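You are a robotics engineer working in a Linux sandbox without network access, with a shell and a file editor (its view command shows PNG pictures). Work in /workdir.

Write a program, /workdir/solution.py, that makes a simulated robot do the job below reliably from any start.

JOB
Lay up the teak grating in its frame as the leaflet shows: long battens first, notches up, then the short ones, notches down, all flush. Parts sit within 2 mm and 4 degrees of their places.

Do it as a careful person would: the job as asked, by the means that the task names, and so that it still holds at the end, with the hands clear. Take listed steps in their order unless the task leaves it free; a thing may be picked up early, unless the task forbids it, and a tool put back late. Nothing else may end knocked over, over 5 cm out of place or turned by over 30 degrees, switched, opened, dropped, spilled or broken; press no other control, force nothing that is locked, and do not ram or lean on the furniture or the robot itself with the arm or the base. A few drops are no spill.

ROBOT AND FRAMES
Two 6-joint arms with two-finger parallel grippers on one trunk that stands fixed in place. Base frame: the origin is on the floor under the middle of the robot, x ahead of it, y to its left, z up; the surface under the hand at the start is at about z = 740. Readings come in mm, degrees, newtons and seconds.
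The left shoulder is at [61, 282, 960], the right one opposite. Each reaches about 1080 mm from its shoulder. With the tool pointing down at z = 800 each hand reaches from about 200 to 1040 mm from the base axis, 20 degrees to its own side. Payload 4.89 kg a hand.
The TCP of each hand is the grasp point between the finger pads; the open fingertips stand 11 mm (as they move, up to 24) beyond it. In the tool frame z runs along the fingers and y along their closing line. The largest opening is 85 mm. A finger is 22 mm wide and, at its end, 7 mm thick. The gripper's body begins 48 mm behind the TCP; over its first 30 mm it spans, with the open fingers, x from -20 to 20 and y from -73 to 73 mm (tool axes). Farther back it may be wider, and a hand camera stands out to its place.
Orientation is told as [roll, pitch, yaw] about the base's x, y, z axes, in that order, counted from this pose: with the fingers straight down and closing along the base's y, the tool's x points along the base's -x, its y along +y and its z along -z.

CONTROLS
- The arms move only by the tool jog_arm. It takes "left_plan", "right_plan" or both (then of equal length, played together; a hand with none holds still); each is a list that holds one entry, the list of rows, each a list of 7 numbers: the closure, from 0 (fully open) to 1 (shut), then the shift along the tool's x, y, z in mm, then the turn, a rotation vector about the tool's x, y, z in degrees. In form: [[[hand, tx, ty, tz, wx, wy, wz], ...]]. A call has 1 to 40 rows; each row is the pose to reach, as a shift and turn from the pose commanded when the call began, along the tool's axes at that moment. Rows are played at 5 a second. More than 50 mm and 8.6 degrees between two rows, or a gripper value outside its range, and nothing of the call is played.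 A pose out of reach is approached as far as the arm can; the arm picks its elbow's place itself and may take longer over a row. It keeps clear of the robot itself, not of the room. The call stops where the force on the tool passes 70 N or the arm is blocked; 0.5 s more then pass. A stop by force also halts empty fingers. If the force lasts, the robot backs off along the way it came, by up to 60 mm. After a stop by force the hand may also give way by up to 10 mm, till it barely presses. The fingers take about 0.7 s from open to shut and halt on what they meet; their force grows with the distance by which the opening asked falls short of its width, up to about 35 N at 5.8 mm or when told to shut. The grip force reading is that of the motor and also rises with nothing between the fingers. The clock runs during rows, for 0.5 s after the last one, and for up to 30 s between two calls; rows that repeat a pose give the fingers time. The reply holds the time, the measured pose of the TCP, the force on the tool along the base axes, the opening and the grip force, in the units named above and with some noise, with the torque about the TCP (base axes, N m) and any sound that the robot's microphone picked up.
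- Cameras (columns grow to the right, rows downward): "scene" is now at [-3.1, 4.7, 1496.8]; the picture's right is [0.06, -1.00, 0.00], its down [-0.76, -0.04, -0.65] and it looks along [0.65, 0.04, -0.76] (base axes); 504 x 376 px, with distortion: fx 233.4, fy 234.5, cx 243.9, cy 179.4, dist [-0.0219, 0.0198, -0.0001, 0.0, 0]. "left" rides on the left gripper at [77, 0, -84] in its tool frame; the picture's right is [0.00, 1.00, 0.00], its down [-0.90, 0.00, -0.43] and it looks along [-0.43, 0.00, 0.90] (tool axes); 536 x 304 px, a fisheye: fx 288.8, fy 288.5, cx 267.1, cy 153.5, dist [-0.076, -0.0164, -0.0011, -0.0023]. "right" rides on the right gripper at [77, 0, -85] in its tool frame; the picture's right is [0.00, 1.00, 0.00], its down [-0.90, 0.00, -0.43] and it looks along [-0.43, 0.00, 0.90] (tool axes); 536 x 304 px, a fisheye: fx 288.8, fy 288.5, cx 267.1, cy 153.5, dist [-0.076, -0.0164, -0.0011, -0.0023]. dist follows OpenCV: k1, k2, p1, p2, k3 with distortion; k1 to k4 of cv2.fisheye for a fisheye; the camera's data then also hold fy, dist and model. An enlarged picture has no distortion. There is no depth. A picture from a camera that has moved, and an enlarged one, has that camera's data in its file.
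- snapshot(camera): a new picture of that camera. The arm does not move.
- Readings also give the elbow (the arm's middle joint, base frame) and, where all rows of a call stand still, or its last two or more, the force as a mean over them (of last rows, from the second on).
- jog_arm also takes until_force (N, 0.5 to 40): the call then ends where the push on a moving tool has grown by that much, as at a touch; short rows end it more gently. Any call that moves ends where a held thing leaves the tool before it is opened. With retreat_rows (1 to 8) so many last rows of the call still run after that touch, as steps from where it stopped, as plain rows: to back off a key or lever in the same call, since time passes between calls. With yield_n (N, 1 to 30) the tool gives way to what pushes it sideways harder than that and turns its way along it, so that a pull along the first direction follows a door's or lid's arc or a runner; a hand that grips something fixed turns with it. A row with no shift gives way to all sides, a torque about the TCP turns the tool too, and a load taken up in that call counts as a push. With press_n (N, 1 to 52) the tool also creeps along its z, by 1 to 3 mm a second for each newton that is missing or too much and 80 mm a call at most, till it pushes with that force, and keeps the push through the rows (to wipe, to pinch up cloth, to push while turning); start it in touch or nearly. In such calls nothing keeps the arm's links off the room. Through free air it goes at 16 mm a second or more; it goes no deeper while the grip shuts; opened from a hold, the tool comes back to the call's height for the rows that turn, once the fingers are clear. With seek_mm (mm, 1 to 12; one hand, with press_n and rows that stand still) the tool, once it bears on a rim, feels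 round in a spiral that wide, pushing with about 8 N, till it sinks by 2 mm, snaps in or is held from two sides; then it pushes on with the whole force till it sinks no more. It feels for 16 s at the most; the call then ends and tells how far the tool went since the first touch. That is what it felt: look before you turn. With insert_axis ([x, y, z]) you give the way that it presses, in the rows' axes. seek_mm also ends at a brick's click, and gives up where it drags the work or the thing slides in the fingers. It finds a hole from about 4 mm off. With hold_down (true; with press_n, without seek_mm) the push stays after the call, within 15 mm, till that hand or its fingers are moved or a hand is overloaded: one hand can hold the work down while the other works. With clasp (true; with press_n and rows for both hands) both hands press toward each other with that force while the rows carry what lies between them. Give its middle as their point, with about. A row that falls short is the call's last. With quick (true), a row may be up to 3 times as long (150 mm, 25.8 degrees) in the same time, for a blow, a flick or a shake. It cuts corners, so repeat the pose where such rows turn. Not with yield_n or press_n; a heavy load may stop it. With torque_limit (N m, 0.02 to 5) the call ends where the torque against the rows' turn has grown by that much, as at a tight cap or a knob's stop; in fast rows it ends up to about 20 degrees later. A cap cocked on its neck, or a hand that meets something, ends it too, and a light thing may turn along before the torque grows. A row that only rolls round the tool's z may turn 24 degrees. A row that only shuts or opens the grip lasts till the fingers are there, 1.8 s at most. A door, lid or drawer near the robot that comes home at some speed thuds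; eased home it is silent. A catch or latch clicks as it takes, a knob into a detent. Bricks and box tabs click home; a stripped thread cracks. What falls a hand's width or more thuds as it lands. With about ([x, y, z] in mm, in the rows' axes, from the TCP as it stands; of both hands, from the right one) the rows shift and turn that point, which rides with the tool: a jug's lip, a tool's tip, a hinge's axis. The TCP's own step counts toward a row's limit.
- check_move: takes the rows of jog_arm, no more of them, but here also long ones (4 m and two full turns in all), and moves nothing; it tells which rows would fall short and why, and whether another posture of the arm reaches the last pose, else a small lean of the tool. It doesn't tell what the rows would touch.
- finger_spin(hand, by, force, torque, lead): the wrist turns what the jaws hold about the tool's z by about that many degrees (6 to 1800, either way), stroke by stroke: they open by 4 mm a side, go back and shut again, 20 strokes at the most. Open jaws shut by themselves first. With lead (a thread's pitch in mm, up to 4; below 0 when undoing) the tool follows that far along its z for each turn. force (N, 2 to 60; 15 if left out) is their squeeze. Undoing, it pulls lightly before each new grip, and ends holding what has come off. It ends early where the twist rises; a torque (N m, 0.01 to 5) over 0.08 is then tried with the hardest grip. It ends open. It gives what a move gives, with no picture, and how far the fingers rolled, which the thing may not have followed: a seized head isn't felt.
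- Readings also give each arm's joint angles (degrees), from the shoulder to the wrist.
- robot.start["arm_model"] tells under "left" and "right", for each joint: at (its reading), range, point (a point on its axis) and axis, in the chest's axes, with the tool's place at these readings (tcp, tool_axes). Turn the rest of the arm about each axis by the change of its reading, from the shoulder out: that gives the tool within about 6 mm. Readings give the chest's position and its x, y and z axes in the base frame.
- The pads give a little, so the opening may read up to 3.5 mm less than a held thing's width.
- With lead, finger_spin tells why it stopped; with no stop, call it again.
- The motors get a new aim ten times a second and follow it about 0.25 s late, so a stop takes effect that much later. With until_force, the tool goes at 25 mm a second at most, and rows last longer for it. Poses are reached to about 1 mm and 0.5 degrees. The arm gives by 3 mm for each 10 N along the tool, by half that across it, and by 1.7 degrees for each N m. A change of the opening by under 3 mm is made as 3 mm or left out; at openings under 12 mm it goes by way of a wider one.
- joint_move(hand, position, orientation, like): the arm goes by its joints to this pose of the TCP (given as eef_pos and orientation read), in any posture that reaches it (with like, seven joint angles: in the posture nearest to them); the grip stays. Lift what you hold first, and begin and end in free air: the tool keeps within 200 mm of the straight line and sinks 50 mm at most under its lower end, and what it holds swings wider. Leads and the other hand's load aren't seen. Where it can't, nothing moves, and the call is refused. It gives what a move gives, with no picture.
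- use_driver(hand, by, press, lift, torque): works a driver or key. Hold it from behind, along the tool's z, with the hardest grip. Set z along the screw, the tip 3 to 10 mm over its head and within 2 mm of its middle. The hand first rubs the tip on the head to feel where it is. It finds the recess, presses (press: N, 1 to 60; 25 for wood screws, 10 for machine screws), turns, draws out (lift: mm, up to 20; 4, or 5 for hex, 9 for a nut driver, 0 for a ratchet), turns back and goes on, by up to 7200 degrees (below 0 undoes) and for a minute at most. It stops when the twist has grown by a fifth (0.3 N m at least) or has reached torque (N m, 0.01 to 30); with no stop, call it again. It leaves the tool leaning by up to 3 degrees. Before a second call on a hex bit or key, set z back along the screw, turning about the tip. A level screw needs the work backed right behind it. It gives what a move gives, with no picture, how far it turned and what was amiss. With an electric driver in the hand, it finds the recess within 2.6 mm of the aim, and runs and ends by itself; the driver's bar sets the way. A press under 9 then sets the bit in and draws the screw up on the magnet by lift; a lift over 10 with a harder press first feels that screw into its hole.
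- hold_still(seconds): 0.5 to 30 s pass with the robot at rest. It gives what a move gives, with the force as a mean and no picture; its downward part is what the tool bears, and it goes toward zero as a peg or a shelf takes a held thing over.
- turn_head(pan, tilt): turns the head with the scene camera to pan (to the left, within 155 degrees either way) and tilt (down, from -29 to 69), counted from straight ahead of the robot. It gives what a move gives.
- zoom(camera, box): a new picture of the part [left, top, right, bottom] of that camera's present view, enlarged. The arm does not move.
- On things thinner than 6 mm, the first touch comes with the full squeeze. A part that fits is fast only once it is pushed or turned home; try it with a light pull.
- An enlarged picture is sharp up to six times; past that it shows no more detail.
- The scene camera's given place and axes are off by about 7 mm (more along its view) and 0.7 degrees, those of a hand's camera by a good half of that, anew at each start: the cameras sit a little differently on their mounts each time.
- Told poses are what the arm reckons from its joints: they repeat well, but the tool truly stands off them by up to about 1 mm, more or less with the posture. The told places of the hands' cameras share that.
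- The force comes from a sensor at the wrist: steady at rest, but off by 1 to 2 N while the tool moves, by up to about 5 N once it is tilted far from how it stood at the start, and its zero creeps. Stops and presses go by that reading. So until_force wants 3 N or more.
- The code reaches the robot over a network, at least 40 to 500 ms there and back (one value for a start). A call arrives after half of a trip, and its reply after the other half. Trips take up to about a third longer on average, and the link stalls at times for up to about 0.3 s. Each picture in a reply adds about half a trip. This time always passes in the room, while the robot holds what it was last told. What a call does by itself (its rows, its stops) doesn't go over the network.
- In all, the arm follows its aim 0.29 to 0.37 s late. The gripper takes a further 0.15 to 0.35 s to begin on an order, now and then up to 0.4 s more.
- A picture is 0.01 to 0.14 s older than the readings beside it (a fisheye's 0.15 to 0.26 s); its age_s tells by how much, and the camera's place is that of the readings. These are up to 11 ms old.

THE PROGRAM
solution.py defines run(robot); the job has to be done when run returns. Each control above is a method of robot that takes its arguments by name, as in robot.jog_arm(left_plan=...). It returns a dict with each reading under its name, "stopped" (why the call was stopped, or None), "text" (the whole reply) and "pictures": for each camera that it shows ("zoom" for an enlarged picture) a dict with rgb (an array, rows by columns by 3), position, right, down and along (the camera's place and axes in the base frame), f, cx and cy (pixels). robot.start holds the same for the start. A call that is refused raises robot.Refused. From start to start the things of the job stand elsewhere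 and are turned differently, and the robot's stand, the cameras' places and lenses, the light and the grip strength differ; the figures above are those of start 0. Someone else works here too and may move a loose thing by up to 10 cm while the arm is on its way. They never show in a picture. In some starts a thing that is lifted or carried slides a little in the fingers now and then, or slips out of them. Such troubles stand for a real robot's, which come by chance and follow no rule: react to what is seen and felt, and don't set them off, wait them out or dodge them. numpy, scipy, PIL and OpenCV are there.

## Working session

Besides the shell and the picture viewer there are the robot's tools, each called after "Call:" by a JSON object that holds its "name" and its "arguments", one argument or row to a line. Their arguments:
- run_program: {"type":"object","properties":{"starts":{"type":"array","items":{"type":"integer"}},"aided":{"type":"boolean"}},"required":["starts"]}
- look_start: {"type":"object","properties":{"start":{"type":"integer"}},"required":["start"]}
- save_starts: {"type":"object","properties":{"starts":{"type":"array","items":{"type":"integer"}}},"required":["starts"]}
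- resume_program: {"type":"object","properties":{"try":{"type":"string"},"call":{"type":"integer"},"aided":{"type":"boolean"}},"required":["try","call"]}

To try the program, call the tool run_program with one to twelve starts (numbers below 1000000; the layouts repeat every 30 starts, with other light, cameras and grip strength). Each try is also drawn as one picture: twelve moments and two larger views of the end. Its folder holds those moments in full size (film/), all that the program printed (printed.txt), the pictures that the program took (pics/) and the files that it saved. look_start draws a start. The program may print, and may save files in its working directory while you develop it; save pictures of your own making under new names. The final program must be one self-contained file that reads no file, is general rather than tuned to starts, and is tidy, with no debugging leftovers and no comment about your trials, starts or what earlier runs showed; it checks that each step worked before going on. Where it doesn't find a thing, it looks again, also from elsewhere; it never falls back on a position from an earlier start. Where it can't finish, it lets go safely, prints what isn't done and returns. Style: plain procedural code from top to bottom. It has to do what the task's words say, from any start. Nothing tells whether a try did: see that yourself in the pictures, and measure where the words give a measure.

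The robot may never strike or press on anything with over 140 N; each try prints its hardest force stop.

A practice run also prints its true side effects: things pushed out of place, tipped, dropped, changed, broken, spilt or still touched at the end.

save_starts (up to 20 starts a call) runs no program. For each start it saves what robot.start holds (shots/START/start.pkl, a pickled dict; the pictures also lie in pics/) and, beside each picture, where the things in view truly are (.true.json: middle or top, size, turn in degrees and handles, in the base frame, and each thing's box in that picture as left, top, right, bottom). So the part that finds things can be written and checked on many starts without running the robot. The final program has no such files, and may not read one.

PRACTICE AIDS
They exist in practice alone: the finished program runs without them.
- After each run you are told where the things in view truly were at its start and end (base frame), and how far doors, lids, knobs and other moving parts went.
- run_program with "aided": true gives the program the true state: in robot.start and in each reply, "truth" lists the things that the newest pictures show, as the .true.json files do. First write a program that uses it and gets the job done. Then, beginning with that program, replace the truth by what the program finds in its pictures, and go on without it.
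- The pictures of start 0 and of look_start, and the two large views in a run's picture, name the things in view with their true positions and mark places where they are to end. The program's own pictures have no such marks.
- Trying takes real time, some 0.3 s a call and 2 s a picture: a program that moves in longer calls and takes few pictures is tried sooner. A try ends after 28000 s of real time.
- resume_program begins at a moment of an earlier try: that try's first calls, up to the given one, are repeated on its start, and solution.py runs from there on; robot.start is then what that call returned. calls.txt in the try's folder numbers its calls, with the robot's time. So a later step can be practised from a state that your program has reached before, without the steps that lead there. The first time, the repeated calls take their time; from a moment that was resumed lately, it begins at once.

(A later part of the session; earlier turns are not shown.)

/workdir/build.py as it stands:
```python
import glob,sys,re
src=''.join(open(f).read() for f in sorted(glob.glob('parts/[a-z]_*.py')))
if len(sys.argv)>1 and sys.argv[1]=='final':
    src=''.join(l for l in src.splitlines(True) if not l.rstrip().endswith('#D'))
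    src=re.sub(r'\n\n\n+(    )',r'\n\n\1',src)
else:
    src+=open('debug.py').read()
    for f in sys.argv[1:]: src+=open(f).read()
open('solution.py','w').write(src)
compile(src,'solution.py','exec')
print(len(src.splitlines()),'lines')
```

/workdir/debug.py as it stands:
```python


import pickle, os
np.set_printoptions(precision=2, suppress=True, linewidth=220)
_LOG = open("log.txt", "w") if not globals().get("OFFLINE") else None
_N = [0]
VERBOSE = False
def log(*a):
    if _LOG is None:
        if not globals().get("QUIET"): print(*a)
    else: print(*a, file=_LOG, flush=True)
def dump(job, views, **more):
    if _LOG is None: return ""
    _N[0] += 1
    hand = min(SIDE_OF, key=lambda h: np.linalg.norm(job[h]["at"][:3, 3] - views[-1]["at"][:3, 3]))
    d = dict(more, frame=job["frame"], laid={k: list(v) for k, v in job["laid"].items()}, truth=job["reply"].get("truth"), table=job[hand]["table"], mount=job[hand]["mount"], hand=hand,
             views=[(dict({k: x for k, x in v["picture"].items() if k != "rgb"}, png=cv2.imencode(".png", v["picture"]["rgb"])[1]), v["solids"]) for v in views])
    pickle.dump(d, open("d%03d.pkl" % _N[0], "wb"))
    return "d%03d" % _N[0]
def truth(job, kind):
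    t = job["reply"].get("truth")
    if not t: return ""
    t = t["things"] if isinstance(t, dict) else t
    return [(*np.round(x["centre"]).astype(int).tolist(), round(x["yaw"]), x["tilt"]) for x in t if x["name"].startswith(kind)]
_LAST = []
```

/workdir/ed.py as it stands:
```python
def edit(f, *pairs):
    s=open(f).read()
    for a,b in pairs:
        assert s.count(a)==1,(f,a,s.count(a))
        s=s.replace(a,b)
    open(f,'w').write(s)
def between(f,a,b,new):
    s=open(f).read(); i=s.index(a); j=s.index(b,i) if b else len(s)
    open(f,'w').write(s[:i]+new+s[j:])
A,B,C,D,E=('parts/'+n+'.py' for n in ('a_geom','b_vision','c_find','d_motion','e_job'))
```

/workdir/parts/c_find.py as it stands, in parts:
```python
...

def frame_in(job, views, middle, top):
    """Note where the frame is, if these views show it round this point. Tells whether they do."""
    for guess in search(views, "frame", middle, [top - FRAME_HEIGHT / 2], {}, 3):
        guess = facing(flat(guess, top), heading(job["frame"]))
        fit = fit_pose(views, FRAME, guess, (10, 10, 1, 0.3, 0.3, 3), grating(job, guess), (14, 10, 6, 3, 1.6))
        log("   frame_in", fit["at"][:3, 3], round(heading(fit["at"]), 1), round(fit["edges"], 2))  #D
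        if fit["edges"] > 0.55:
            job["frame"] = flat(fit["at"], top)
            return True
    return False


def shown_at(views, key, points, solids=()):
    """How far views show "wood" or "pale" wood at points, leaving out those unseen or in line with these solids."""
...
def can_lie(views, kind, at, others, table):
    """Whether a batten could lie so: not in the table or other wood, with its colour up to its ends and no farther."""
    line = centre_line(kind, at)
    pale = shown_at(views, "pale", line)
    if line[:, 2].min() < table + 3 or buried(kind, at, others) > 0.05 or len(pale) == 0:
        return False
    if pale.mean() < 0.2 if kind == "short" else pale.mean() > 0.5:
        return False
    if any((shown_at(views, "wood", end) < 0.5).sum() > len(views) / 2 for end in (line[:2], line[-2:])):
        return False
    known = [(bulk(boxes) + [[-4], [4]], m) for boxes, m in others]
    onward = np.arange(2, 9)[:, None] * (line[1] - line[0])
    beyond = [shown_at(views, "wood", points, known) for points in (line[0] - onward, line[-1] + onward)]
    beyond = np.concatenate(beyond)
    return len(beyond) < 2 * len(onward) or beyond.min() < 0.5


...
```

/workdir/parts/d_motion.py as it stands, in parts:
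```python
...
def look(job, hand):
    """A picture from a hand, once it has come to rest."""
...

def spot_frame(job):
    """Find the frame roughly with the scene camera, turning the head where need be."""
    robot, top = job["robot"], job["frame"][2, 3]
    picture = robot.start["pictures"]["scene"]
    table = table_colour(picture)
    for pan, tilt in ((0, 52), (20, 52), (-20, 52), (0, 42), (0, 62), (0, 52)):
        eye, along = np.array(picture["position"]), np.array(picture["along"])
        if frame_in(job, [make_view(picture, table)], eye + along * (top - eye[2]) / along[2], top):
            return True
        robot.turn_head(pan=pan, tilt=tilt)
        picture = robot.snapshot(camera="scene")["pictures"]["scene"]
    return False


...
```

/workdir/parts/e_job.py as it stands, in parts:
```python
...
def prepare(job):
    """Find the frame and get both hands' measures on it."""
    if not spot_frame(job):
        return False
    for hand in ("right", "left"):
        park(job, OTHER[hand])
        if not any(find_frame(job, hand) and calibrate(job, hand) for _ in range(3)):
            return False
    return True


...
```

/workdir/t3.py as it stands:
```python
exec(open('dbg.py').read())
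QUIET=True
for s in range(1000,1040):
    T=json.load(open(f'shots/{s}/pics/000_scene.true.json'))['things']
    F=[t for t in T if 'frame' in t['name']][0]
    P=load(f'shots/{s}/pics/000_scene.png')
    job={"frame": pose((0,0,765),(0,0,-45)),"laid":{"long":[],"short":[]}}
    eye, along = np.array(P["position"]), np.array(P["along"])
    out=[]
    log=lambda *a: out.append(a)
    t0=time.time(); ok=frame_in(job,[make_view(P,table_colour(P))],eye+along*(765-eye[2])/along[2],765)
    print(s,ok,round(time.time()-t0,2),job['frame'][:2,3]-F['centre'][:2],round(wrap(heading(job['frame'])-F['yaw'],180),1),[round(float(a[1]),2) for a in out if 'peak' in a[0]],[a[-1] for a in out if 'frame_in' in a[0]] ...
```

View /workdir/view/m.png

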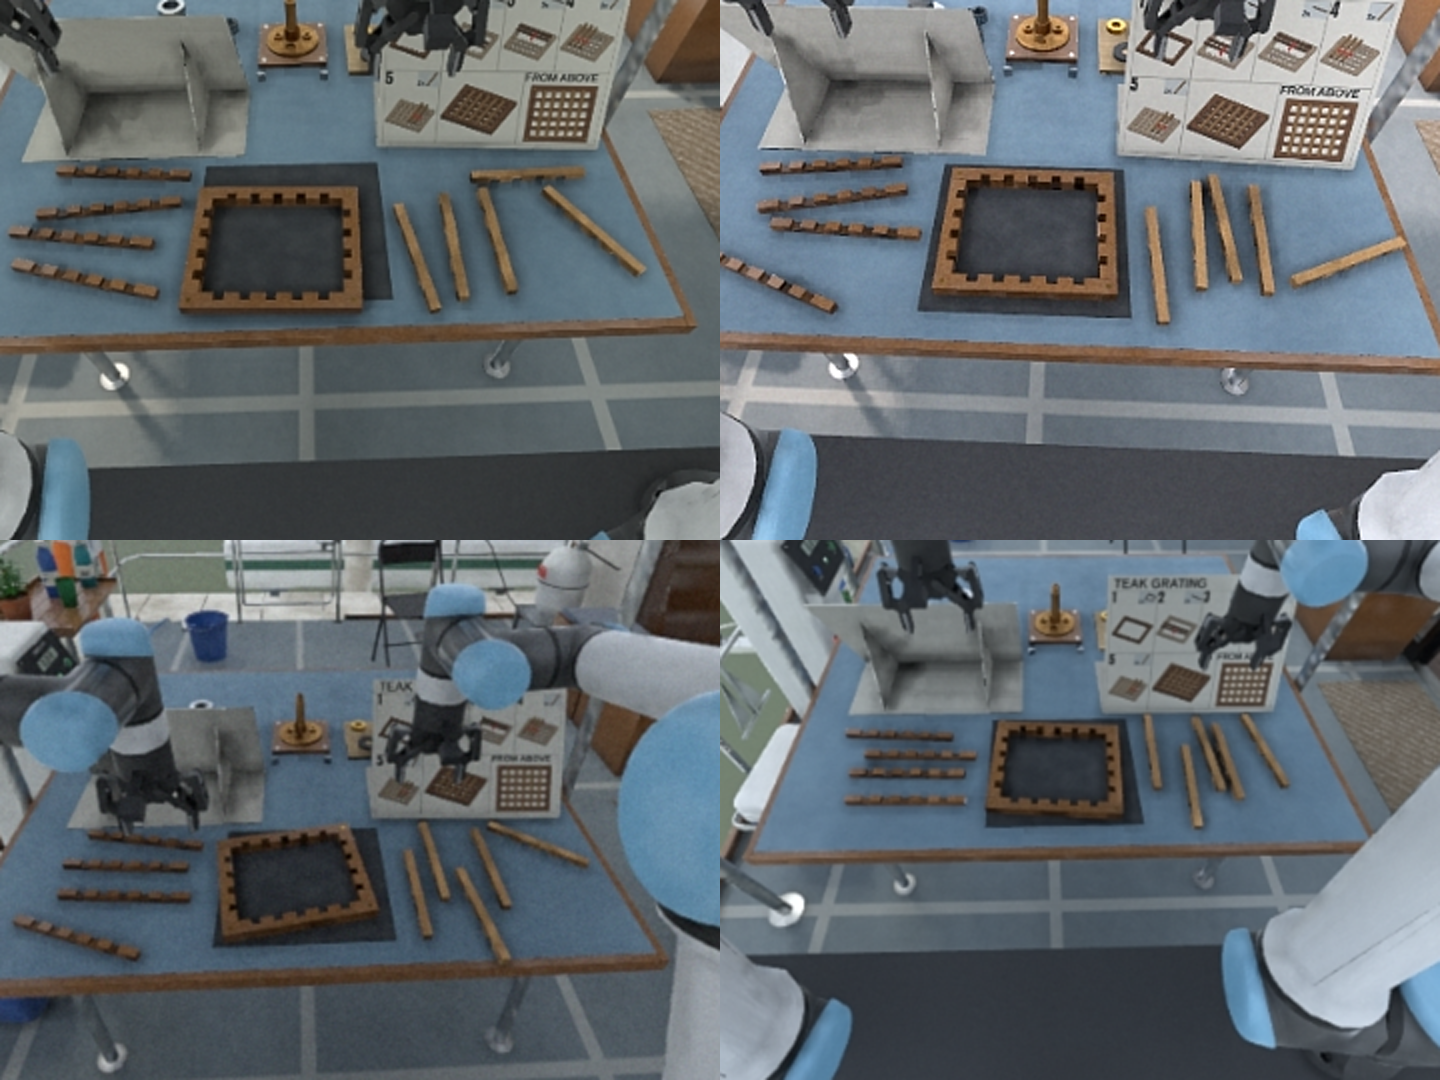

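```bash
cd /workdir && cat > e9.py <<'EOF'
exec(open('ed.py').read())
edit(C,
('''def frame_in(job, views, middle, top):
    """Note where the frame is, if these views show it round this point. Tells whether they do."""
''','''def frame_in(job, views, middle, top, doubt=1.0):
    """Note where the frame is, if views that are true to `doubt` mm show it round a point. Tells whether they do."""
    slack = (10, 10, doubt, 0.3, 0.3, 3)
'''),
('guess, (10, 10, 1, 0.3, 0.3, 3), grating','guess, slack, grating'),
('''    if pale.mean() < 0.2 if kind == "short" else pale.mean() > 0.5:
        return False
    if any((shown_at(views, "wood", end) < 0.5).sum() > len(views) / 2 for end in (line[:2], line[-2:])):
        return False
''','''    right_colour = pale.mean() > 0.2 if kind == "short" else pale.mean() < 0.5
    bare = max((shown_at(views, "wood", end) < 0.5).sum() for end in (line[:2], line[-2:]))
    if not right_colour or bare > len(views) / 2:
        return False
'''),
('''    beyond = [shown_at(views, "wood", points, known) for points in (line[0] - onward, line[-1] + onward)]
    beyond = np.concatenate(beyond)
''','''    beyond = shown_at(views, "wood", np.vstack([line[0] - onward, line[-1] + onward]), known)
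'''))
edit(D,
('''    """Find the frame roughly with the scene camera, turning the head where need be."""''',
 '''    """Look for the frame with the scene camera, turning the head where need be, so that the hands know where to look."""'''.replace(", so that the hands know where to look",", to guide the hands")),
('''/ along[2], top):
            return True
''','''/ along[2], top, 15):
            return
'''),
('''["pictures"]["scene"]
    return False
''','''["pictures"]["scene"]
'''))
edit(E,
('''    if not spot_frame(job):
        return False
''','''    spot_frame(job)
'''))
EOF
python e9.py; sed -i 's/for s in range(1000,1040)/for s in [*range(30),*range(1000,1040)]/; s/along\[2\],765)$/along[2],765,15)/' t3.py; python t3.py | sed 's/np.float64//g' | sort -t'(' -k2 | head -8; python t3.py | awk '{print $2}' | sort | uniq -c;  python t3.py | grep -oE '\[ *-?[0-9.]+ +-?[0-9.]+ *\]' | tr -d '[]' | awk '{d=sqrt($1*$1+$2*$2); if(d>m)m=d} END{print "worst error",m}'; sed -n '/^def spot_frame/,/^def calibrate/p' parts/d_motion.py
```

```text
1027 True 0.36 [-18.57  -4.58] 0.1 [0.94, 0.56, 0.53] [(0.8)]
27 True 0.32 [-15.    10.04] 0.5 [0.89, 0.57, 0.56] [(0.88)]
1017 True 0.34 [-9.35 -0.25] -0.4 [0.92, 0.65, 0.54] [(0.89)]
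22 True 0.32 [0.64 5.46] -0.5 [0.91, 0.59, 0.54] [(0.89)]
1005 True 0.37 [ 7.4  -6.19] -0.3 [0.95, 0.6, 0.54] [(0.9)]
1008 True 0.31 [-15.92  -3.64] 0.8 [0.94, 0.64, 0.55] [(0.9)]
1019 True 0.36 [-0.98  4.32] 0.7 [0.98, 0.61, 0.52] [(0.9)]
1000 True 0.32 [-2.87  0.58] -0.5 [0.82, 0.56, 0.55] [(0.91)]
     70 True
worst error 24.2706
def spot_frame(job):
    """Look for the frame with the scene camera, turning the head where need be, to guide the hands."""
    robot, top = job["robot"], job["frame"][2, 3]
    picture = robot.start["pictures"]["scene"]
    table = table_colour(picture)
    for pan, tilt in ((0, 52), (20, 52), (-20, 52), (0, 42), (0, 62), (0, 52)):
        eye, along = np.array(picture["position"]), np.array(picture["along"])
        if frame_in(job, [make_view(picture, table)], eye + along * (top - eye[2]) / along[2], top, 15):
            return
        robot.turn_head(pan=pan, tilt=tilt)
        picture = robot.snapshot(camera="scene")["pictures"]["scene"]


def find_frame(job, hand):
    """Find the frame with an empty hand, from one standpoint after another round its last place."""
    for ahead, aside in ((-70, 0), (20, 0), (-170, 0), (-70, 130), (-70, -60)):
        travel(job, hand, standpoint(job, hand, ahead, aside, 310))
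        if frame_in(job, [look(job, hand)], job["frame"][:3, 3], job[hand]["top"]):
            return True
    return False


def calibrate(job, hand):
```

```bash
cd /workdir && python build.py final && wc -l solution.py && awk 'length>120' solution.py | head; grep -n "log(\|dump(\|_LAST\|#D" solution.py | head; cp solution.py final_v6.py; python -c "import ast;ast.parse(open('solution.py').read())"; ls
```

```text
1217 lines
1217 solution.py
419:    light = np.log(softened(view["picture"], 0.8)[..., 0] + 20)
build.py
cases.py
cfg.py
chk.py
common.py
dbg.py
debug.py
drop.py
drop2.py
drop3.py
e1.py
e2.py
e3.py
e4.py
e5.py
e6.py
e7.py
e8.py
e9.py
ed.py
exp1.py
exp2.py
exp3.py
exp4.py
exp5.py
final_v2.py
final_v3.py
final_v4.py
final_v5.py
final_v6.py
geo.py
layouts.txt
log004.pkl
mont.py
old
parts
parts_v3b
pics
replay.py
runs
shots
show.sh
solution.py
start0
t1.py
t10.py
t11.py
t12.py
t13.py
t14.py
t15.py
t16.py
t17.py
t18.py
t19.py
t2.py
t20.py
t21.py
t22.py
t23.py
t24.py
t25.py
t26.py
t27.py
t28.py
t29.py
t3.py
t30.py
t31.py
t32.py
t33.py
t4.py
t5.py
t6.py
t7.py
t8.py
t9.py
view
```

```bash
cd /workdir && sed -n 1,520p solution.py
```

```text
"""Lay up the teak grating: the long battens with the notches up, then the short ones with the notches down.

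The frame and the battens are found by fitting their edges to pictures. Each batten is looked at closely, taken,
seen again in the fingers over its lane, felt into its pockets and pressed flush. After any mishap the loose battens
are looked for anew. Lengths are in mm, angles in degrees, and poses are 4 x 4 matrices in the base frame.
"""
from itertools import product

import cv2
import numpy as np
from scipy.ndimage import gaussian_filter1d
from scipy.optimize import least_squares
from scipy.spatial.transform import Rotation

# Measures of the parts, in mm.
SIDE = 16.0
LENGTH = {"long": 248.0, "short": 208.0}
LANES = {"long": (-60.0, -20.0, 20.0, 60.0), "short": (-80.0, -40.0, 0.0, 40.0, 80.0)}
NOTCHES = {"long": LANES["short"], "short": LANES["long"]}
NOTCH = 16.5
PITCH = 40.0
FRAME_HALF = (138.0, 118.0)
RAIL = 26.0
FRAME_HEIGHT = 22.0
POCKET = 12.5
MAT = 3.0
TABLE = 740.0

# The plan in which parts are searched for: mm a cell, and cells from its middle to its edge.
GRID = 3.0
PLAN = 150

# Shifts, in mm, from which a batten that fits poorly is fitted again.
NUDGES = [(0, 0, 0), (0, 2.5, 0), (0, -2.5, 0), (4, 0, 0), (-4, 0, 0), (0, 0, 2.5), (0, 0, -2.5)]

# Measures of the arms, in mm: the left shoulder's upright axis, the stretched arm, and the wrist out and down.
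SHOULDER = np.array([60.0, 420.0, 960.0])
ARM = 817.0
WRIST = (100.0, 242.0)

# Measures of the gripper, in mm.
OPENING = 85.0
FINGER_TIP = 24.0
GIVE = 0.45
HAND_DOWN = np.diag([-1.0, 1.0, -1.0])
SIDE_OF = {"left": 1, "right": -1}
OTHER = {"left": "right", "right": "left"}
HAND_FOR = {"long": "left", "short": "right"}

# How battens are held, in mm: the opening before the grip, how far from the middle, and how deep.
# Offsets of zero or less only serve to move a batten to where it can be taken properly.
STRADDLE = 22.0
OFFSETS = {"long": (60.0, 100.0, 20.0, -20.0, -60.0, -100.0), "short": (40.0, 80.0, 0.0, -40.0, -80.0)}
DEPTH = {"long": 13.0, "short": 7.5}

# How far, in mm, a held batten is drawn out from over its lane, for the camera to see its end.
SHOWN = 28.0


# ---------------------------------------------------------------- poses

def pose(shift=(0, 0, 0), turn=(0, 0, 0)):
    """A 4 x 4 pose from a shift (mm) and a rotation vector (degrees)."""
    m = np.eye(4)
    m[:3, :3] = Rotation.from_rotvec(np.radians(turn)).as_matrix()
    m[:3, 3] = shift
    return m


def parts_of(m):
    """Shift and rotation vector of a pose, as six numbers."""
    return np.r_[m[:3, 3], np.degrees(Rotation.from_matrix(m[:3, :3]).as_rotvec())]


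def inverse(m):
    return np.linalg.inv(m)


def carry(m, points):
    """Points of a part, with the part at this pose."""
    return points @ m[:3, :3].T + m[:3, 3]


def heading(m):
    return np.degrees(np.arctan2(m[1, 0], m[0, 0]))


def wrap(angle, period=360.0):
    return (angle + period / 2) % period - period / 2


def raised(m, height):
    return pose((0, 0, height)) @ m


def flat(m, height):
    """The same place and heading, level at this height."""
    return pose((m[0, 3], m[1, 3], height), (0, 0, heading(m)))


def facing(m, yaw):
    """A part's pose, or the same end for end, whichever heads nearer to this yaw."""
    return m if abs(wrap(heading(m) - yaw)) <= 90 else m @ pose(turn=(0, 0, 180))


def unrolled(m):
    """A bar's pose without its roll about its own length, and that roll."""
    roll = Rotation.from_matrix(m[:3, :3]).as_euler("xyz", degrees=True)[0]
    return m @ pose(turn=(-roll, 0, 0)), roll


def hand_pose(position, yaw=0.0, pitch=0.0, roll=0.0):
    """A tool's pose from its position and its orientation as the robot tells it."""
    m = pose(position)
    m[:3, :3] = Rotation.from_euler("xyz", [roll, pitch, yaw], degrees=True).as_matrix() @ HAND_DOWN
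    return m


def spare_reach(hand, at):
    """How many mm farther from its shoulder than this pose a hand that points down could go."""
    x, y, z = at[:3, 3] - SHOULDER * (1, SIDE_OF[hand], 1)
    return np.sqrt(ARM ** 2 - (z + WRIST[1]) ** 2) + WRIST[0] - np.hypot(x, y)


def within_reach(hand, at):
    """This pose, drawn toward the hand's shoulder as far as is needed to reach it easily."""
    inward = (SHOULDER * (1, SIDE_OF[hand], 1) - at[:3, 3]) * (1, 1, 0)
    return pose(inward / np.linalg.norm(inward) * max(0, 15 - spare_reach(hand, at))) @ at


# ---------------------------------------------------------------- shapes

def lands(half, notches):
    """The stretches of a bar that are left between its notches."""
    cuts = [-half] + [c + s * NOTCH / 2 for c in notches for s in (-1, 1)] + [half]
    return list(zip(cuts[::2], cuts[1::2]))


def batten_boxes(kind, turns):
    """A batten about its middle, x along it, rolled by so many quarter turns from the way up that it is laid."""
    half, h = LENGTH[kind] / 2, SIDE / 2
    back, teeth = ((-h, 0), (0, h)) if kind == "long" else ((0, h), (-h, 0))
    boxes = [[(-half, -h, back[0]), (half, h, back[1])]]
    boxes += [[(a, -h, teeth[0]), (b, h, teeth[1])] for a, b in lands(half, NOTCHES[kind])]
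    return np.sort(carry(pose(turn=(90 * turns, 0, 0)), np.array(boxes)).round(6), 1)


def frame_boxes():
    """The frame about the middle of its top face, x along the long battens."""
    boxes = []
    for axis, kind in enumerate(("long", "short")):
        outer, reach = FRAME_HALF[axis], FRAME_HALF[1 - axis]
        inner = outer - RAIL
        pieces = [((inner + POCKET, outer), (-reach, reach), (-FRAME_HEIGHT, 0)),
                  ((inner, inner + POCKET), (-reach, reach), (-FRAME_HEIGHT, -SIDE))]
        pieces += [((inner, inner + POCKET), span, (-SIDE, 0)) for span in lands(reach, LANES[kind])]
        for across, along, up in pieces:
            for side in (across, (-across[1], -across[0])):
                boxes.append(np.array([side, along, up] if axis == 0 else [along, side, up]).T)
    return np.array(boxes, float)


def gripper_boxes(width):
    """Generous boxes round the fingers and their links, in the tool's axes."""
    tip = FINGER_TIP - 13.0 * (width / OPENING) ** 3
    boxes = []
    for x, y, z in (((-13, 13), (width / 2, width / 2 + 11), (-60, tip + 2)),
                    ((-17, 17), (width / 2, width / 2 + 24), (-60, tip - 18)),
                    ((-23, 23), (width / 2 - 3, 78), (-90, tip - 33))):
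        boxes += [np.array([x, y, z]).T, np.array([x, (-y[1], -y[0]), z]).T]
    return np.array(boxes, float)


def inside(boxes, points):
    """Which of these points lie in any of the boxes."""
    return ((points[:, None] >= boxes[:, 0]) & (points[:, None] <= boxes[:, 1])).all(2).any(1)


def make_shape(boxes, step):
    """Boxes, and points along the outer edges of their union with the two faces that meet there."""
    rows, axes = [], np.eye(3)
    for box in boxes:
        for k in range(3):
            i, j = (k + 1) % 3, (k + 2) % 3
            size = box[1, k] - box[0, k]
            for along in np.linspace(box[0, k] + 2, box[1, k] - 2, max(2, int(round(size / step)))):
                for a in (0, 1):
                    for b in (0, 1):
                        point = axes[k] * along + axes[i] * box[a, i] + axes[j] * box[b, j]
                        rows.append([point, axes[k], axes[i] * (2 * a - 1), axes[j] * (2 * b - 1)])
    point, tangent, one, two = np.array(rows).transpose(1, 0, 2)
    keep = np.ones(len(point), bool)
    for a, b in ((1, 1), (1, -1), (-1, 1)):
        keep &= ~inside(boxes, point + 0.1 * (a * one + b * two))
    return {"boxes": boxes, "point": point[keep], "tangent": tangent[keep], "one": one[keep], "two": two[keep]}


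FRAME = make_shape(frame_boxes(), 4.0)
BATTEN = {kind: [make_shape(batten_boxes(kind, turns), 3.0) for turns in range(4)] for kind in LENGTH}
PLACES = {"long": [pose((0, lane, -SIDE / 2)) for lane in LANES["long"]],
          "short": [pose((lane, 0, -SIDE / 2), (0, 0, 90)) for lane in LANES["short"]]}


def bulk(boxes):
    """One box round all of these."""
    return np.array([[boxes[:, 0].min(0), boxes[:, 1].max(0)]])


def crossing(start, rays, box, reach):
    """Which rays meet a box within `reach` times their length."""
    a, b = (box - start)[:, :, None] / rays
    enter, leave = np.minimum(a, b).max(0), np.maximum(a, b).min(0)
    return (enter <= leave) & (enter < reach) & (leave > 0)


def hidden(eye, points, solids, reach=1.0):
    """Which rays from the eye through the points meet a solid (boxes, pose), within `reach` times their length."""
    hit = np.zeros(len(points), bool)
    for boxes, at in solids:
        start, rays = (eye - at[:3, 3]) @ at[:3, :3], at[:3, :3].T @ (points - eye).T + 1e-9
        near = np.flatnonzero(crossing(start, rays, bulk(boxes)[0], reach))
        rays = rays.take(near, 1)
        for box in boxes if len(near) else ():
            hit[near] |= crossing(start, rays, box, reach)
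    return hit


def clearance(points, solids):
    """How near the nearest of these points comes to a solid, or to the space under it."""
    room = 100.0
    for boxes, at in solids:
        local = carry(inverse(at), points)[:, None]
        outside = np.maximum(np.maximum(local - boxes[:, 1], (boxes[:, 0] - local) * (1, 1, 0)), 0)
        room = min(room, np.linalg.norm(outside, axis=2).min())
    return room


def centre_line(kind, at):
    return carry(at, np.linspace(5 - LENGTH[kind] / 2, LENGTH[kind] / 2 - 5, 30)[:, None] * (1, 0, 0))


def same_place(one, two, within):
    """Whether two bars lie within so many mm of each other across them, and five times that along them."""
    gap = inverse(one) @ two
    return abs(gap[0, 3]) < 5 * within and abs(gap[1, 3]) + 100 * abs(gap[1, 0]) < within

# ---------------------------------------------------------------- pictures

def softened(picture, blur):
    return cv2.GaussianBlur(picture["rgb"].astype(np.float32), (0, 0), blur)


def warmth_of(rgb):
    """How much redder than blue colours are."""
    return (rgb[..., 0] - rgb[..., 2]) / (rgb.sum(-1) + 30)


def table_colour(picture):
    """The colour that a camera gives to the blue table top, the coolest large thing in sight."""
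    rgb = softened(picture, 0.7)
    warmth = warmth_of(rgb)
    low, high = np.percentile(warmth, (3, 14))
    return rgb[(warmth >= low) & (warmth <= high)].mean(0)


def make_view(picture, table, mount=np.eye(4), solids=()):
    """A picture with its camera's pose, what of the robot blocks it, its wood, and the pale wood of short battens."""
    told = pose(picture["position"])
    u, _, v = np.linalg.svd(np.array([picture["right"], picture["down"], picture["along"]]).T)
    told[:3, :3] = u @ v
    warmth = warmth_of(softened(picture, 0.7)) - warmth_of(table)
    red, green, blue = np.moveaxis(softened(picture, 1.0) * np.float32((0.62, 0.8, 1.0)) / table, 2, 0)
    hue = (green - blue) / np.maximum(red - blue, 0.03)
    return {"picture": picture, "told": told, "at": told @ mount, "rgb": picture["rgb"].astype(np.float32),
            "solids": list(solids), "warmth": warmth, "wood": np.clip((warmth - 0.13) / 0.08, 0, 1),
            "pale": np.clip((hue - 0.47) / 0.05, 0, 1) * np.clip((warmth - 0.16) / 0.05, 0, 1)}


def project(view, points, at=None):
    """Pixels of points in the base frame, and which of them lie in the picture."""
    picture = view["picture"]
    c = carry(inverse(view["at"] if at is None else at), points)
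    depth = np.maximum(c[:, 2], 1e-3)
    xy = c[:, :2] / depth[:, None]
    r = np.maximum(np.hypot(*xy.T), 1e-9)
    k = picture.get("dist")
    if picture.get("model") == "fisheye":
        t = np.arctan(r)
        xy = xy * (t * (1 + k[0] * t ** 2 + k[1] * t ** 4 + k[2] * t ** 6 + k[3] * t ** 8) / r)[:, None]
    elif k is not None:
        xy = xy * (1 + k[0] * r ** 2 + k[1] * r ** 4)[:, None]
    pixels = xy * (picture["f"], picture.get("fy", picture["f"])) + (picture["cx"] - 0.5, picture["cy"] - 0.5)
    height, width = view["wood"].shape
    seen = (c[:, 2] > 10) & (r < 1.65) & ((pixels > 2) & (pixels < (width - 3, height - 3))).all(1)
    return pixels, seen


def sample(image, pixels):
    grid = pixels.reshape(len(pixels), -1, 2).astype(np.float32)
    values = cv2.remap(image, grid[..., 0], grid[..., 1], cv2.INTER_LINEAR, borderMode=cv2.BORDER_REPLICATE)
    return values.reshape(pixels.shape[:-1] + image.shape[2:])


def visible_edges(view, shape, at, others):
    """The edge points of a part that a view shows; those against a background without wood are its outline."""
    eye = view["at"][:3, 3]
    points = carry(at, shape["point"])
    one, two = shape["one"] @ at[:3, :3].T, shape["two"] @ at[:3, :3].T
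    sight = eye - points
    sight /= np.linalg.norm(sight, axis=1)[:, None]
    fronts = np.c_[(one * sight).sum(1), (two * sight).sum(1)]
    pixels, seen = project(view, points)
    crease = fronts.min(1) > 0
    grazed = (np.hypot(*fronts.T) <= 0.35) | (crease & (fronts.min(1) < 0.15))
    index = np.flatnonzero(seen & (fronts.max(1) > 0) & ~grazed)
    wood = [(shape["boxes"], at)] + list(others)
    lifted = (points + 0.05 * (one + two))[index]
    index = index[~hidden(eye, lifted, wood + view["solids"])]
    points, pixels, sight = points[index], pixels[index], sight[index]
    tangent = shape["tangent"][index] @ at[:3, :3].T
    out = np.cross(tangent, sight)
    out *= (np.sign((out * (one + two)[index]).sum(1)) / np.maximum(np.linalg.norm(out, axis=1), 1e-6))[:, None]
    along = project(view, points + tangent)[0] - pixels
    normal = along[:, ::-1] * (-1, 1) / np.maximum(np.hypot(*along.T), 1e-6)[:, None]
    scale = ((project(view, points + out)[0] - pixels) * normal).sum(1)
    outline = ~crease[index] & ~hidden(eye, points + 1.5 * out, wood + view["solids"], 5.0)
    lengthwise = project(view, points + at[:3, 0])[0] - pixels
    cross = np.abs((lengthwise * normal).sum(1)) > 0.7 * np.hypot(*lengthwise.T)
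    return {"local": shape["point"][index], "cross": cross, "outline": outline,
            "pixel": pixels, "along": along, "normal": normal * np.sign(scale)[:, None],
            "scale": np.maximum(np.abs(scale), 1e-3)}


def match_edges(view, shape, at, others, reach):
    """For each visible edge point, the likeliest edge in the picture within `reach` mm of it (nan: none)."""
    edges = visible_edges(view, shape, at, others)
    if reach > 2:
        edges = {key: value[edges["outline"]] for key, value in edges.items()}
    count = len(edges["pixel"])
    if count == 0:
        return dict(edges, found=edges["pixel"], offset=np.zeros(0))
    span = np.maximum(reach * edges["scale"], 1.5)[:, None]
    steps = np.arange(-np.ceil(span.max()) - 3, np.ceil(span.max()) + 3.1, 0.5)
    grid = (edges["pixel"][:, None, None] + steps[:, None, None] * edges["normal"][:, None, None]
            + np.linspace(-1, 1, 3)[:, None] * edges["along"][:, None, None])
    slope = 2 * gaussian_filter1d(sample(view["rgb"], grid).mean(2), 1.4, axis=1, order=1)
    strength = np.where(edges["outline"][:, None], slope[..., 2] - slope[..., 0], np.linalg.norm(slope, axis=2))
    peak = (strength >= np.roll(strength, 1, 1)) & (strength > np.roll(strength, -1, 1))
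    peak &= (np.abs(steps) <= span) & (strength > 4)
    cooling = -gaussian_filter1d(sample(view["warmth"], grid).mean(2), 2.0, axis=1, order=1)
    peak &= ~edges["outline"][:, None] | (cooling > 0.004)
    merit = np.where(peak, np.sqrt(np.abs(strength)) * np.exp(-(steps / span) ** 2), 0)
    rows, best = np.arange(count), merit.argmax(1).clip(1, len(steps) - 2)
    a, b, c = (strength[rows, best + d] for d in (-1, 0, 1))
    shift = steps[best] + 0.25 * (a - c) / np.minimum(a - 2 * b + c, -1e-6)
    shift[merit.max(1) == 0] = np.nan
    return dict(edges, found=edges["pixel"] + shift[:, None] * edges["normal"], offset=shift / edges["scale"])


def edge_errors(view, match, at, camera=None):
    """How far, in pixels, the matched edges lie from those of the part at this pose."""
    pixels = project(view, carry(at, match["local"]), camera)[0]
    return np.nan_to_num(((pixels - match["found"]) * match["normal"]).sum(1))


def judge(views, shape, at, others=()):
    """How well views bear a part out: the share of its edges that show, of those across it, and a total merit."""
    matches = [match_edges(view, shape, at, others, 1.0) for view in views]
    offset, scale, cross = (np.concatenate([match[key] for match in matches]) for key in ("offset", "scale", "cross"))
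    shown = np.abs(offset) < np.maximum(0.6, 0.8 / scale)
    return {"at": at, "edges": shown.sum() / max(len(shown), 20), "cross": shown[cross].sum() / max(cross.sum(), 4),
            "merit": shown.sum() - 0.5 * (~shown).sum()}


def fit_pose(views, shape, guess, slack, others=(), reaches=(12, 8, 5, 3, 1.6, 1)):
    """Fit a part to views. `slack` tells how far it may lie from the guess in each of its six freedoms."""
    slack, x = np.array(slack, float), np.zeros(6)
    for reach in reaches:
        matches = [match_edges(view, shape, guess @ pose(x[:3], x[3:]), others, reach) for view in views]
        if sum(np.isfinite(match["offset"]).sum() for match in matches) < 8:
            continue
        spread = np.maximum(0.25 * reach * np.concatenate([match["scale"] for match in matches]), 0.4)
        tries = [guess @ pose(t[:3], t[3:]) for t in [x, *(x + 0.01 * np.eye(6))]]
        errors = np.hstack([[edge_errors(view, match, at) for at in tries] for view, match in zip(views, matches)])
        slope, error = ((errors[1:] - errors[0]) / spread).T / 0.01, errors[0] / spread
        for _ in range(6):
            weight = 0.3 / (1 + error ** 2) ** (2 if reach < 2 else 1)
            step = np.linalg.solve(slope.T @ (weight[:, None] * slope) + np.diag(slack ** -2.0),
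                                   slope.T @ (weight * error) + x / slack ** 2)
            x, error = x - step, error - slope @ step
    return judge(views, shape, guess @ pose(x[:3], x[3:]), others)


# ---------------------------------------------------------------- searching pictures

def pattern(kind):
    """Patches (x, y, length, width) about a part's middle that show its wood, and patches round it that don't."""
    if kind == "frame":
        a, b = FRAME_HALF
        body = [(a - 11, 0, 12, 2 * b - 30), (0, b - 11, 2 * a - 30, 12)]
        around = [(a + 18, 0, 12, 2 * b), (0, b + 18, 2 * a, 12)]
    else:
        a = LENGTH[kind] / 2
        body = [(x, 0, 33, 9) for x in np.linspace(0, a - 20, 4)]
        around = [(a + 15, 0, 15, 9), (0, 18, 2 * a, 9)]
    return [{(s * x, s * y, *size) for x, y, *size in half for s in (-1, 1)} for half in (body, around)]


def without_rim(plan):
    """A plan without the straight strips that are longer than two battens, such as the table's rim."""
    strips = cv2.HoughLinesP(np.uint8(plan > 0.4), 1, np.pi / 720, 100, None, 2.05 * LENGTH["long"] / GRID, 1)
    for strip in [] if strips is None else strips.reshape(-1, 2, 2):
        cv2.line(plan, *strip.tolist(), 0, 2)
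    return plan


def strange_edges(view, parts):
    """How densely a view shows edges that aren't those of these parts (shape, pose)."""
    light = np.log(softened(view["picture"], 0.8)[..., 0] + 20)
    slope = np.hypot(cv2.Sobel(light, -1, 1, 0), cv2.Sobel(light, -1, 0, 1))
    known, solids = np.zeros_like(light), [(shape["boxes"], at) for shape, at in parts]
    for shape, at in parts:
        points = carry(at, shape["point"] + 0.05 * (shape["one"] + shape["two"]))
        pixels, seen = project(view, points)
        columns, rows = pixels[seen & ~hidden(view["at"][:3, 3], points, solids)].round().astype(int).T
        known[rows, columns] = 1
    strange = np.clip(3 * slope - 0.5, 0, 1) * (1 - cv2.dilate(known, np.ones((5, 5))))
    return np.minimum(3 * cv2.GaussianBlur(strange, (0, 0), 2), 1)


def plans_of(views, kind, middle, known):
    """Two level plans round a point: where all views show wood, and how much of it may be a new part of this kind."""
    x, y = np.meshgrid(*[GRID * np.arange(-PLAN, PLAN + 1)] * 2)
    points = middle + np.stack([x, y, 0 * x], 2).reshape(-1, 3)
    wood, new, count = np.ones(x.shape), np.zeros(x.shape), np.zeros(x.shape)
    for view in views:
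        eye = view["at"][:3, 3]
        pixels, seen = project(view, points)
        seen = (seen & ~hidden(eye, points, view["solids"])).reshape(x.shape)
        pixels = pixels.reshape(x.shape + (2,))
        brown, pale = sample(view["wood"], pixels), sample(view["pale"], pixels)
        free = [1 - cv2.dilate(hidden(eye, points, known.get(key, ()), 1.3).reshape(x.shape).astype(np.uint8), None)
                for key in ("dark", "pale")]
        if kind == "short":
            new += seen * np.where(free[1], np.maximum(pale, 0.6 * free[0] * brown),
                                   pale * sample(view["strange"], pixels))
        elif kind == "long":
            new += seen * free[1] * brown * np.where(free[0], 1 - 0.4 * pale, sample(view["strange"], pixels))
        else:
            new += seen * brown * (1 - 0.4 * pale)
        wood = np.where(seen, np.minimum(wood, brown), wood)
        count += seen
    return np.float32(wood * (count > 0)), without_rim(np.float32(new / np.maximum(count, 1)))


def patch_means(plan, patches):
    """For each patch, its mean over a plan with the part's middle at every cell."""
    sizes = {p[2:] for p in patches}
    means = {size: cv2.blur(plan, (int(size[0] / GRID) | 1, int(size[1] / GRID) | 1)) for size in sizes}
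    return np.array([np.roll(means[p[2:]], (-round(p[1] / GRID), -round(p[0] / GRID)), (0, 1)) for p in patches])


def search(views, kind, middle, heights, known, count):
    """Level poses round a point at which a part of this kind may lie, the likeliest first."""
    peaks, (body, around) = [], pattern(kind)
    for height in heights:
        plans = plans_of(views, kind, np.r_[middle[:2], height], known)
        for angle in range(0, 180, 2):
            turn = cv2.getRotationMatrix2D((PLAN, PLAN), angle, 1)
            wood, new = (cv2.warpAffine(plan, turn, plan.shape) for plan in plans)
            contrast = patch_means(new, body).mean(0) - patch_means(new, around).mean(0)
            score = contrast * patch_means(wood, body).min(0)
            for row, column in np.argwhere((score > 0.08) & (score >= cv2.dilate(score, np.ones((7, 15))))):
                shift = GRID * (column - PLAN), GRID * (row - PLAN), 0
                peaks.append((score[row, column], pose((*middle[:2], height), (0, 0, angle)) @ pose(shift)))
    places = []
    for score, at in sorted(peaks, key=lambda peak: -peak[0]):
        if len(places) < count and not any(same_place(at, other, 20) for other in places):
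            places.append(at)
    return places


def free_lanes(job, kind):
    return [lane for lane in range(len(LANES[kind])) if lane not in job["laid"][kind]]


def grating(job, at=None, kinds=LENGTH):
    """The battens of these kinds that are laid, as solids, with the frame where it is known to be or at this pose."""
    at = job["frame"] if at is None else at
    return [(BATTEN[kind][0]["boxes"], at @ PLACES[kind][lane]) for kind in kinds for lane in job["laid"][kind]]


def fixed_wood(job, kinds=LENGTH):
    """The frame and the laid battens of these kinds, as solids."""
    return [(FRAME["boxes"], job["frame"])] + grating(job, kinds=kinds)


def frame_in(job, views, middle, top, doubt=1.0):
    """Note where the frame is, if views that are true to `doubt` mm show it round a point. Tells whether they do."""
    slack = (10, 10, doubt, 0.3, 0.3, 3)
    for guess in search(views, "frame", middle, [top - FRAME_HEIGHT / 2], {}, 3):
        guess = facing(flat(guess, top), heading(job["frame"]))
        fit = fit_pose(views, FRAME, guess, slack, grating(job, guess), (14, 10, 6, 3, 1.6))
        if fit["edges"] > 0.55:
            job["frame"] = flat(fit["at"], top)
            return True
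    return False


def shown_at(views, key, points, solids=()):
    """How far views show "wood" or "pale" wood at points, leaving out those unseen or in line with these solids."""
    values = []
    for view in views:
        pixels, seen = project(view, points)
        seen &= ~hidden(view["at"][:3, 3], points, view["solids"] + list(solids), 1.5)
        values.extend(sample(view[key], pixels)[seen])
    return np.array(values)


def buried(kind, at, solids):
```

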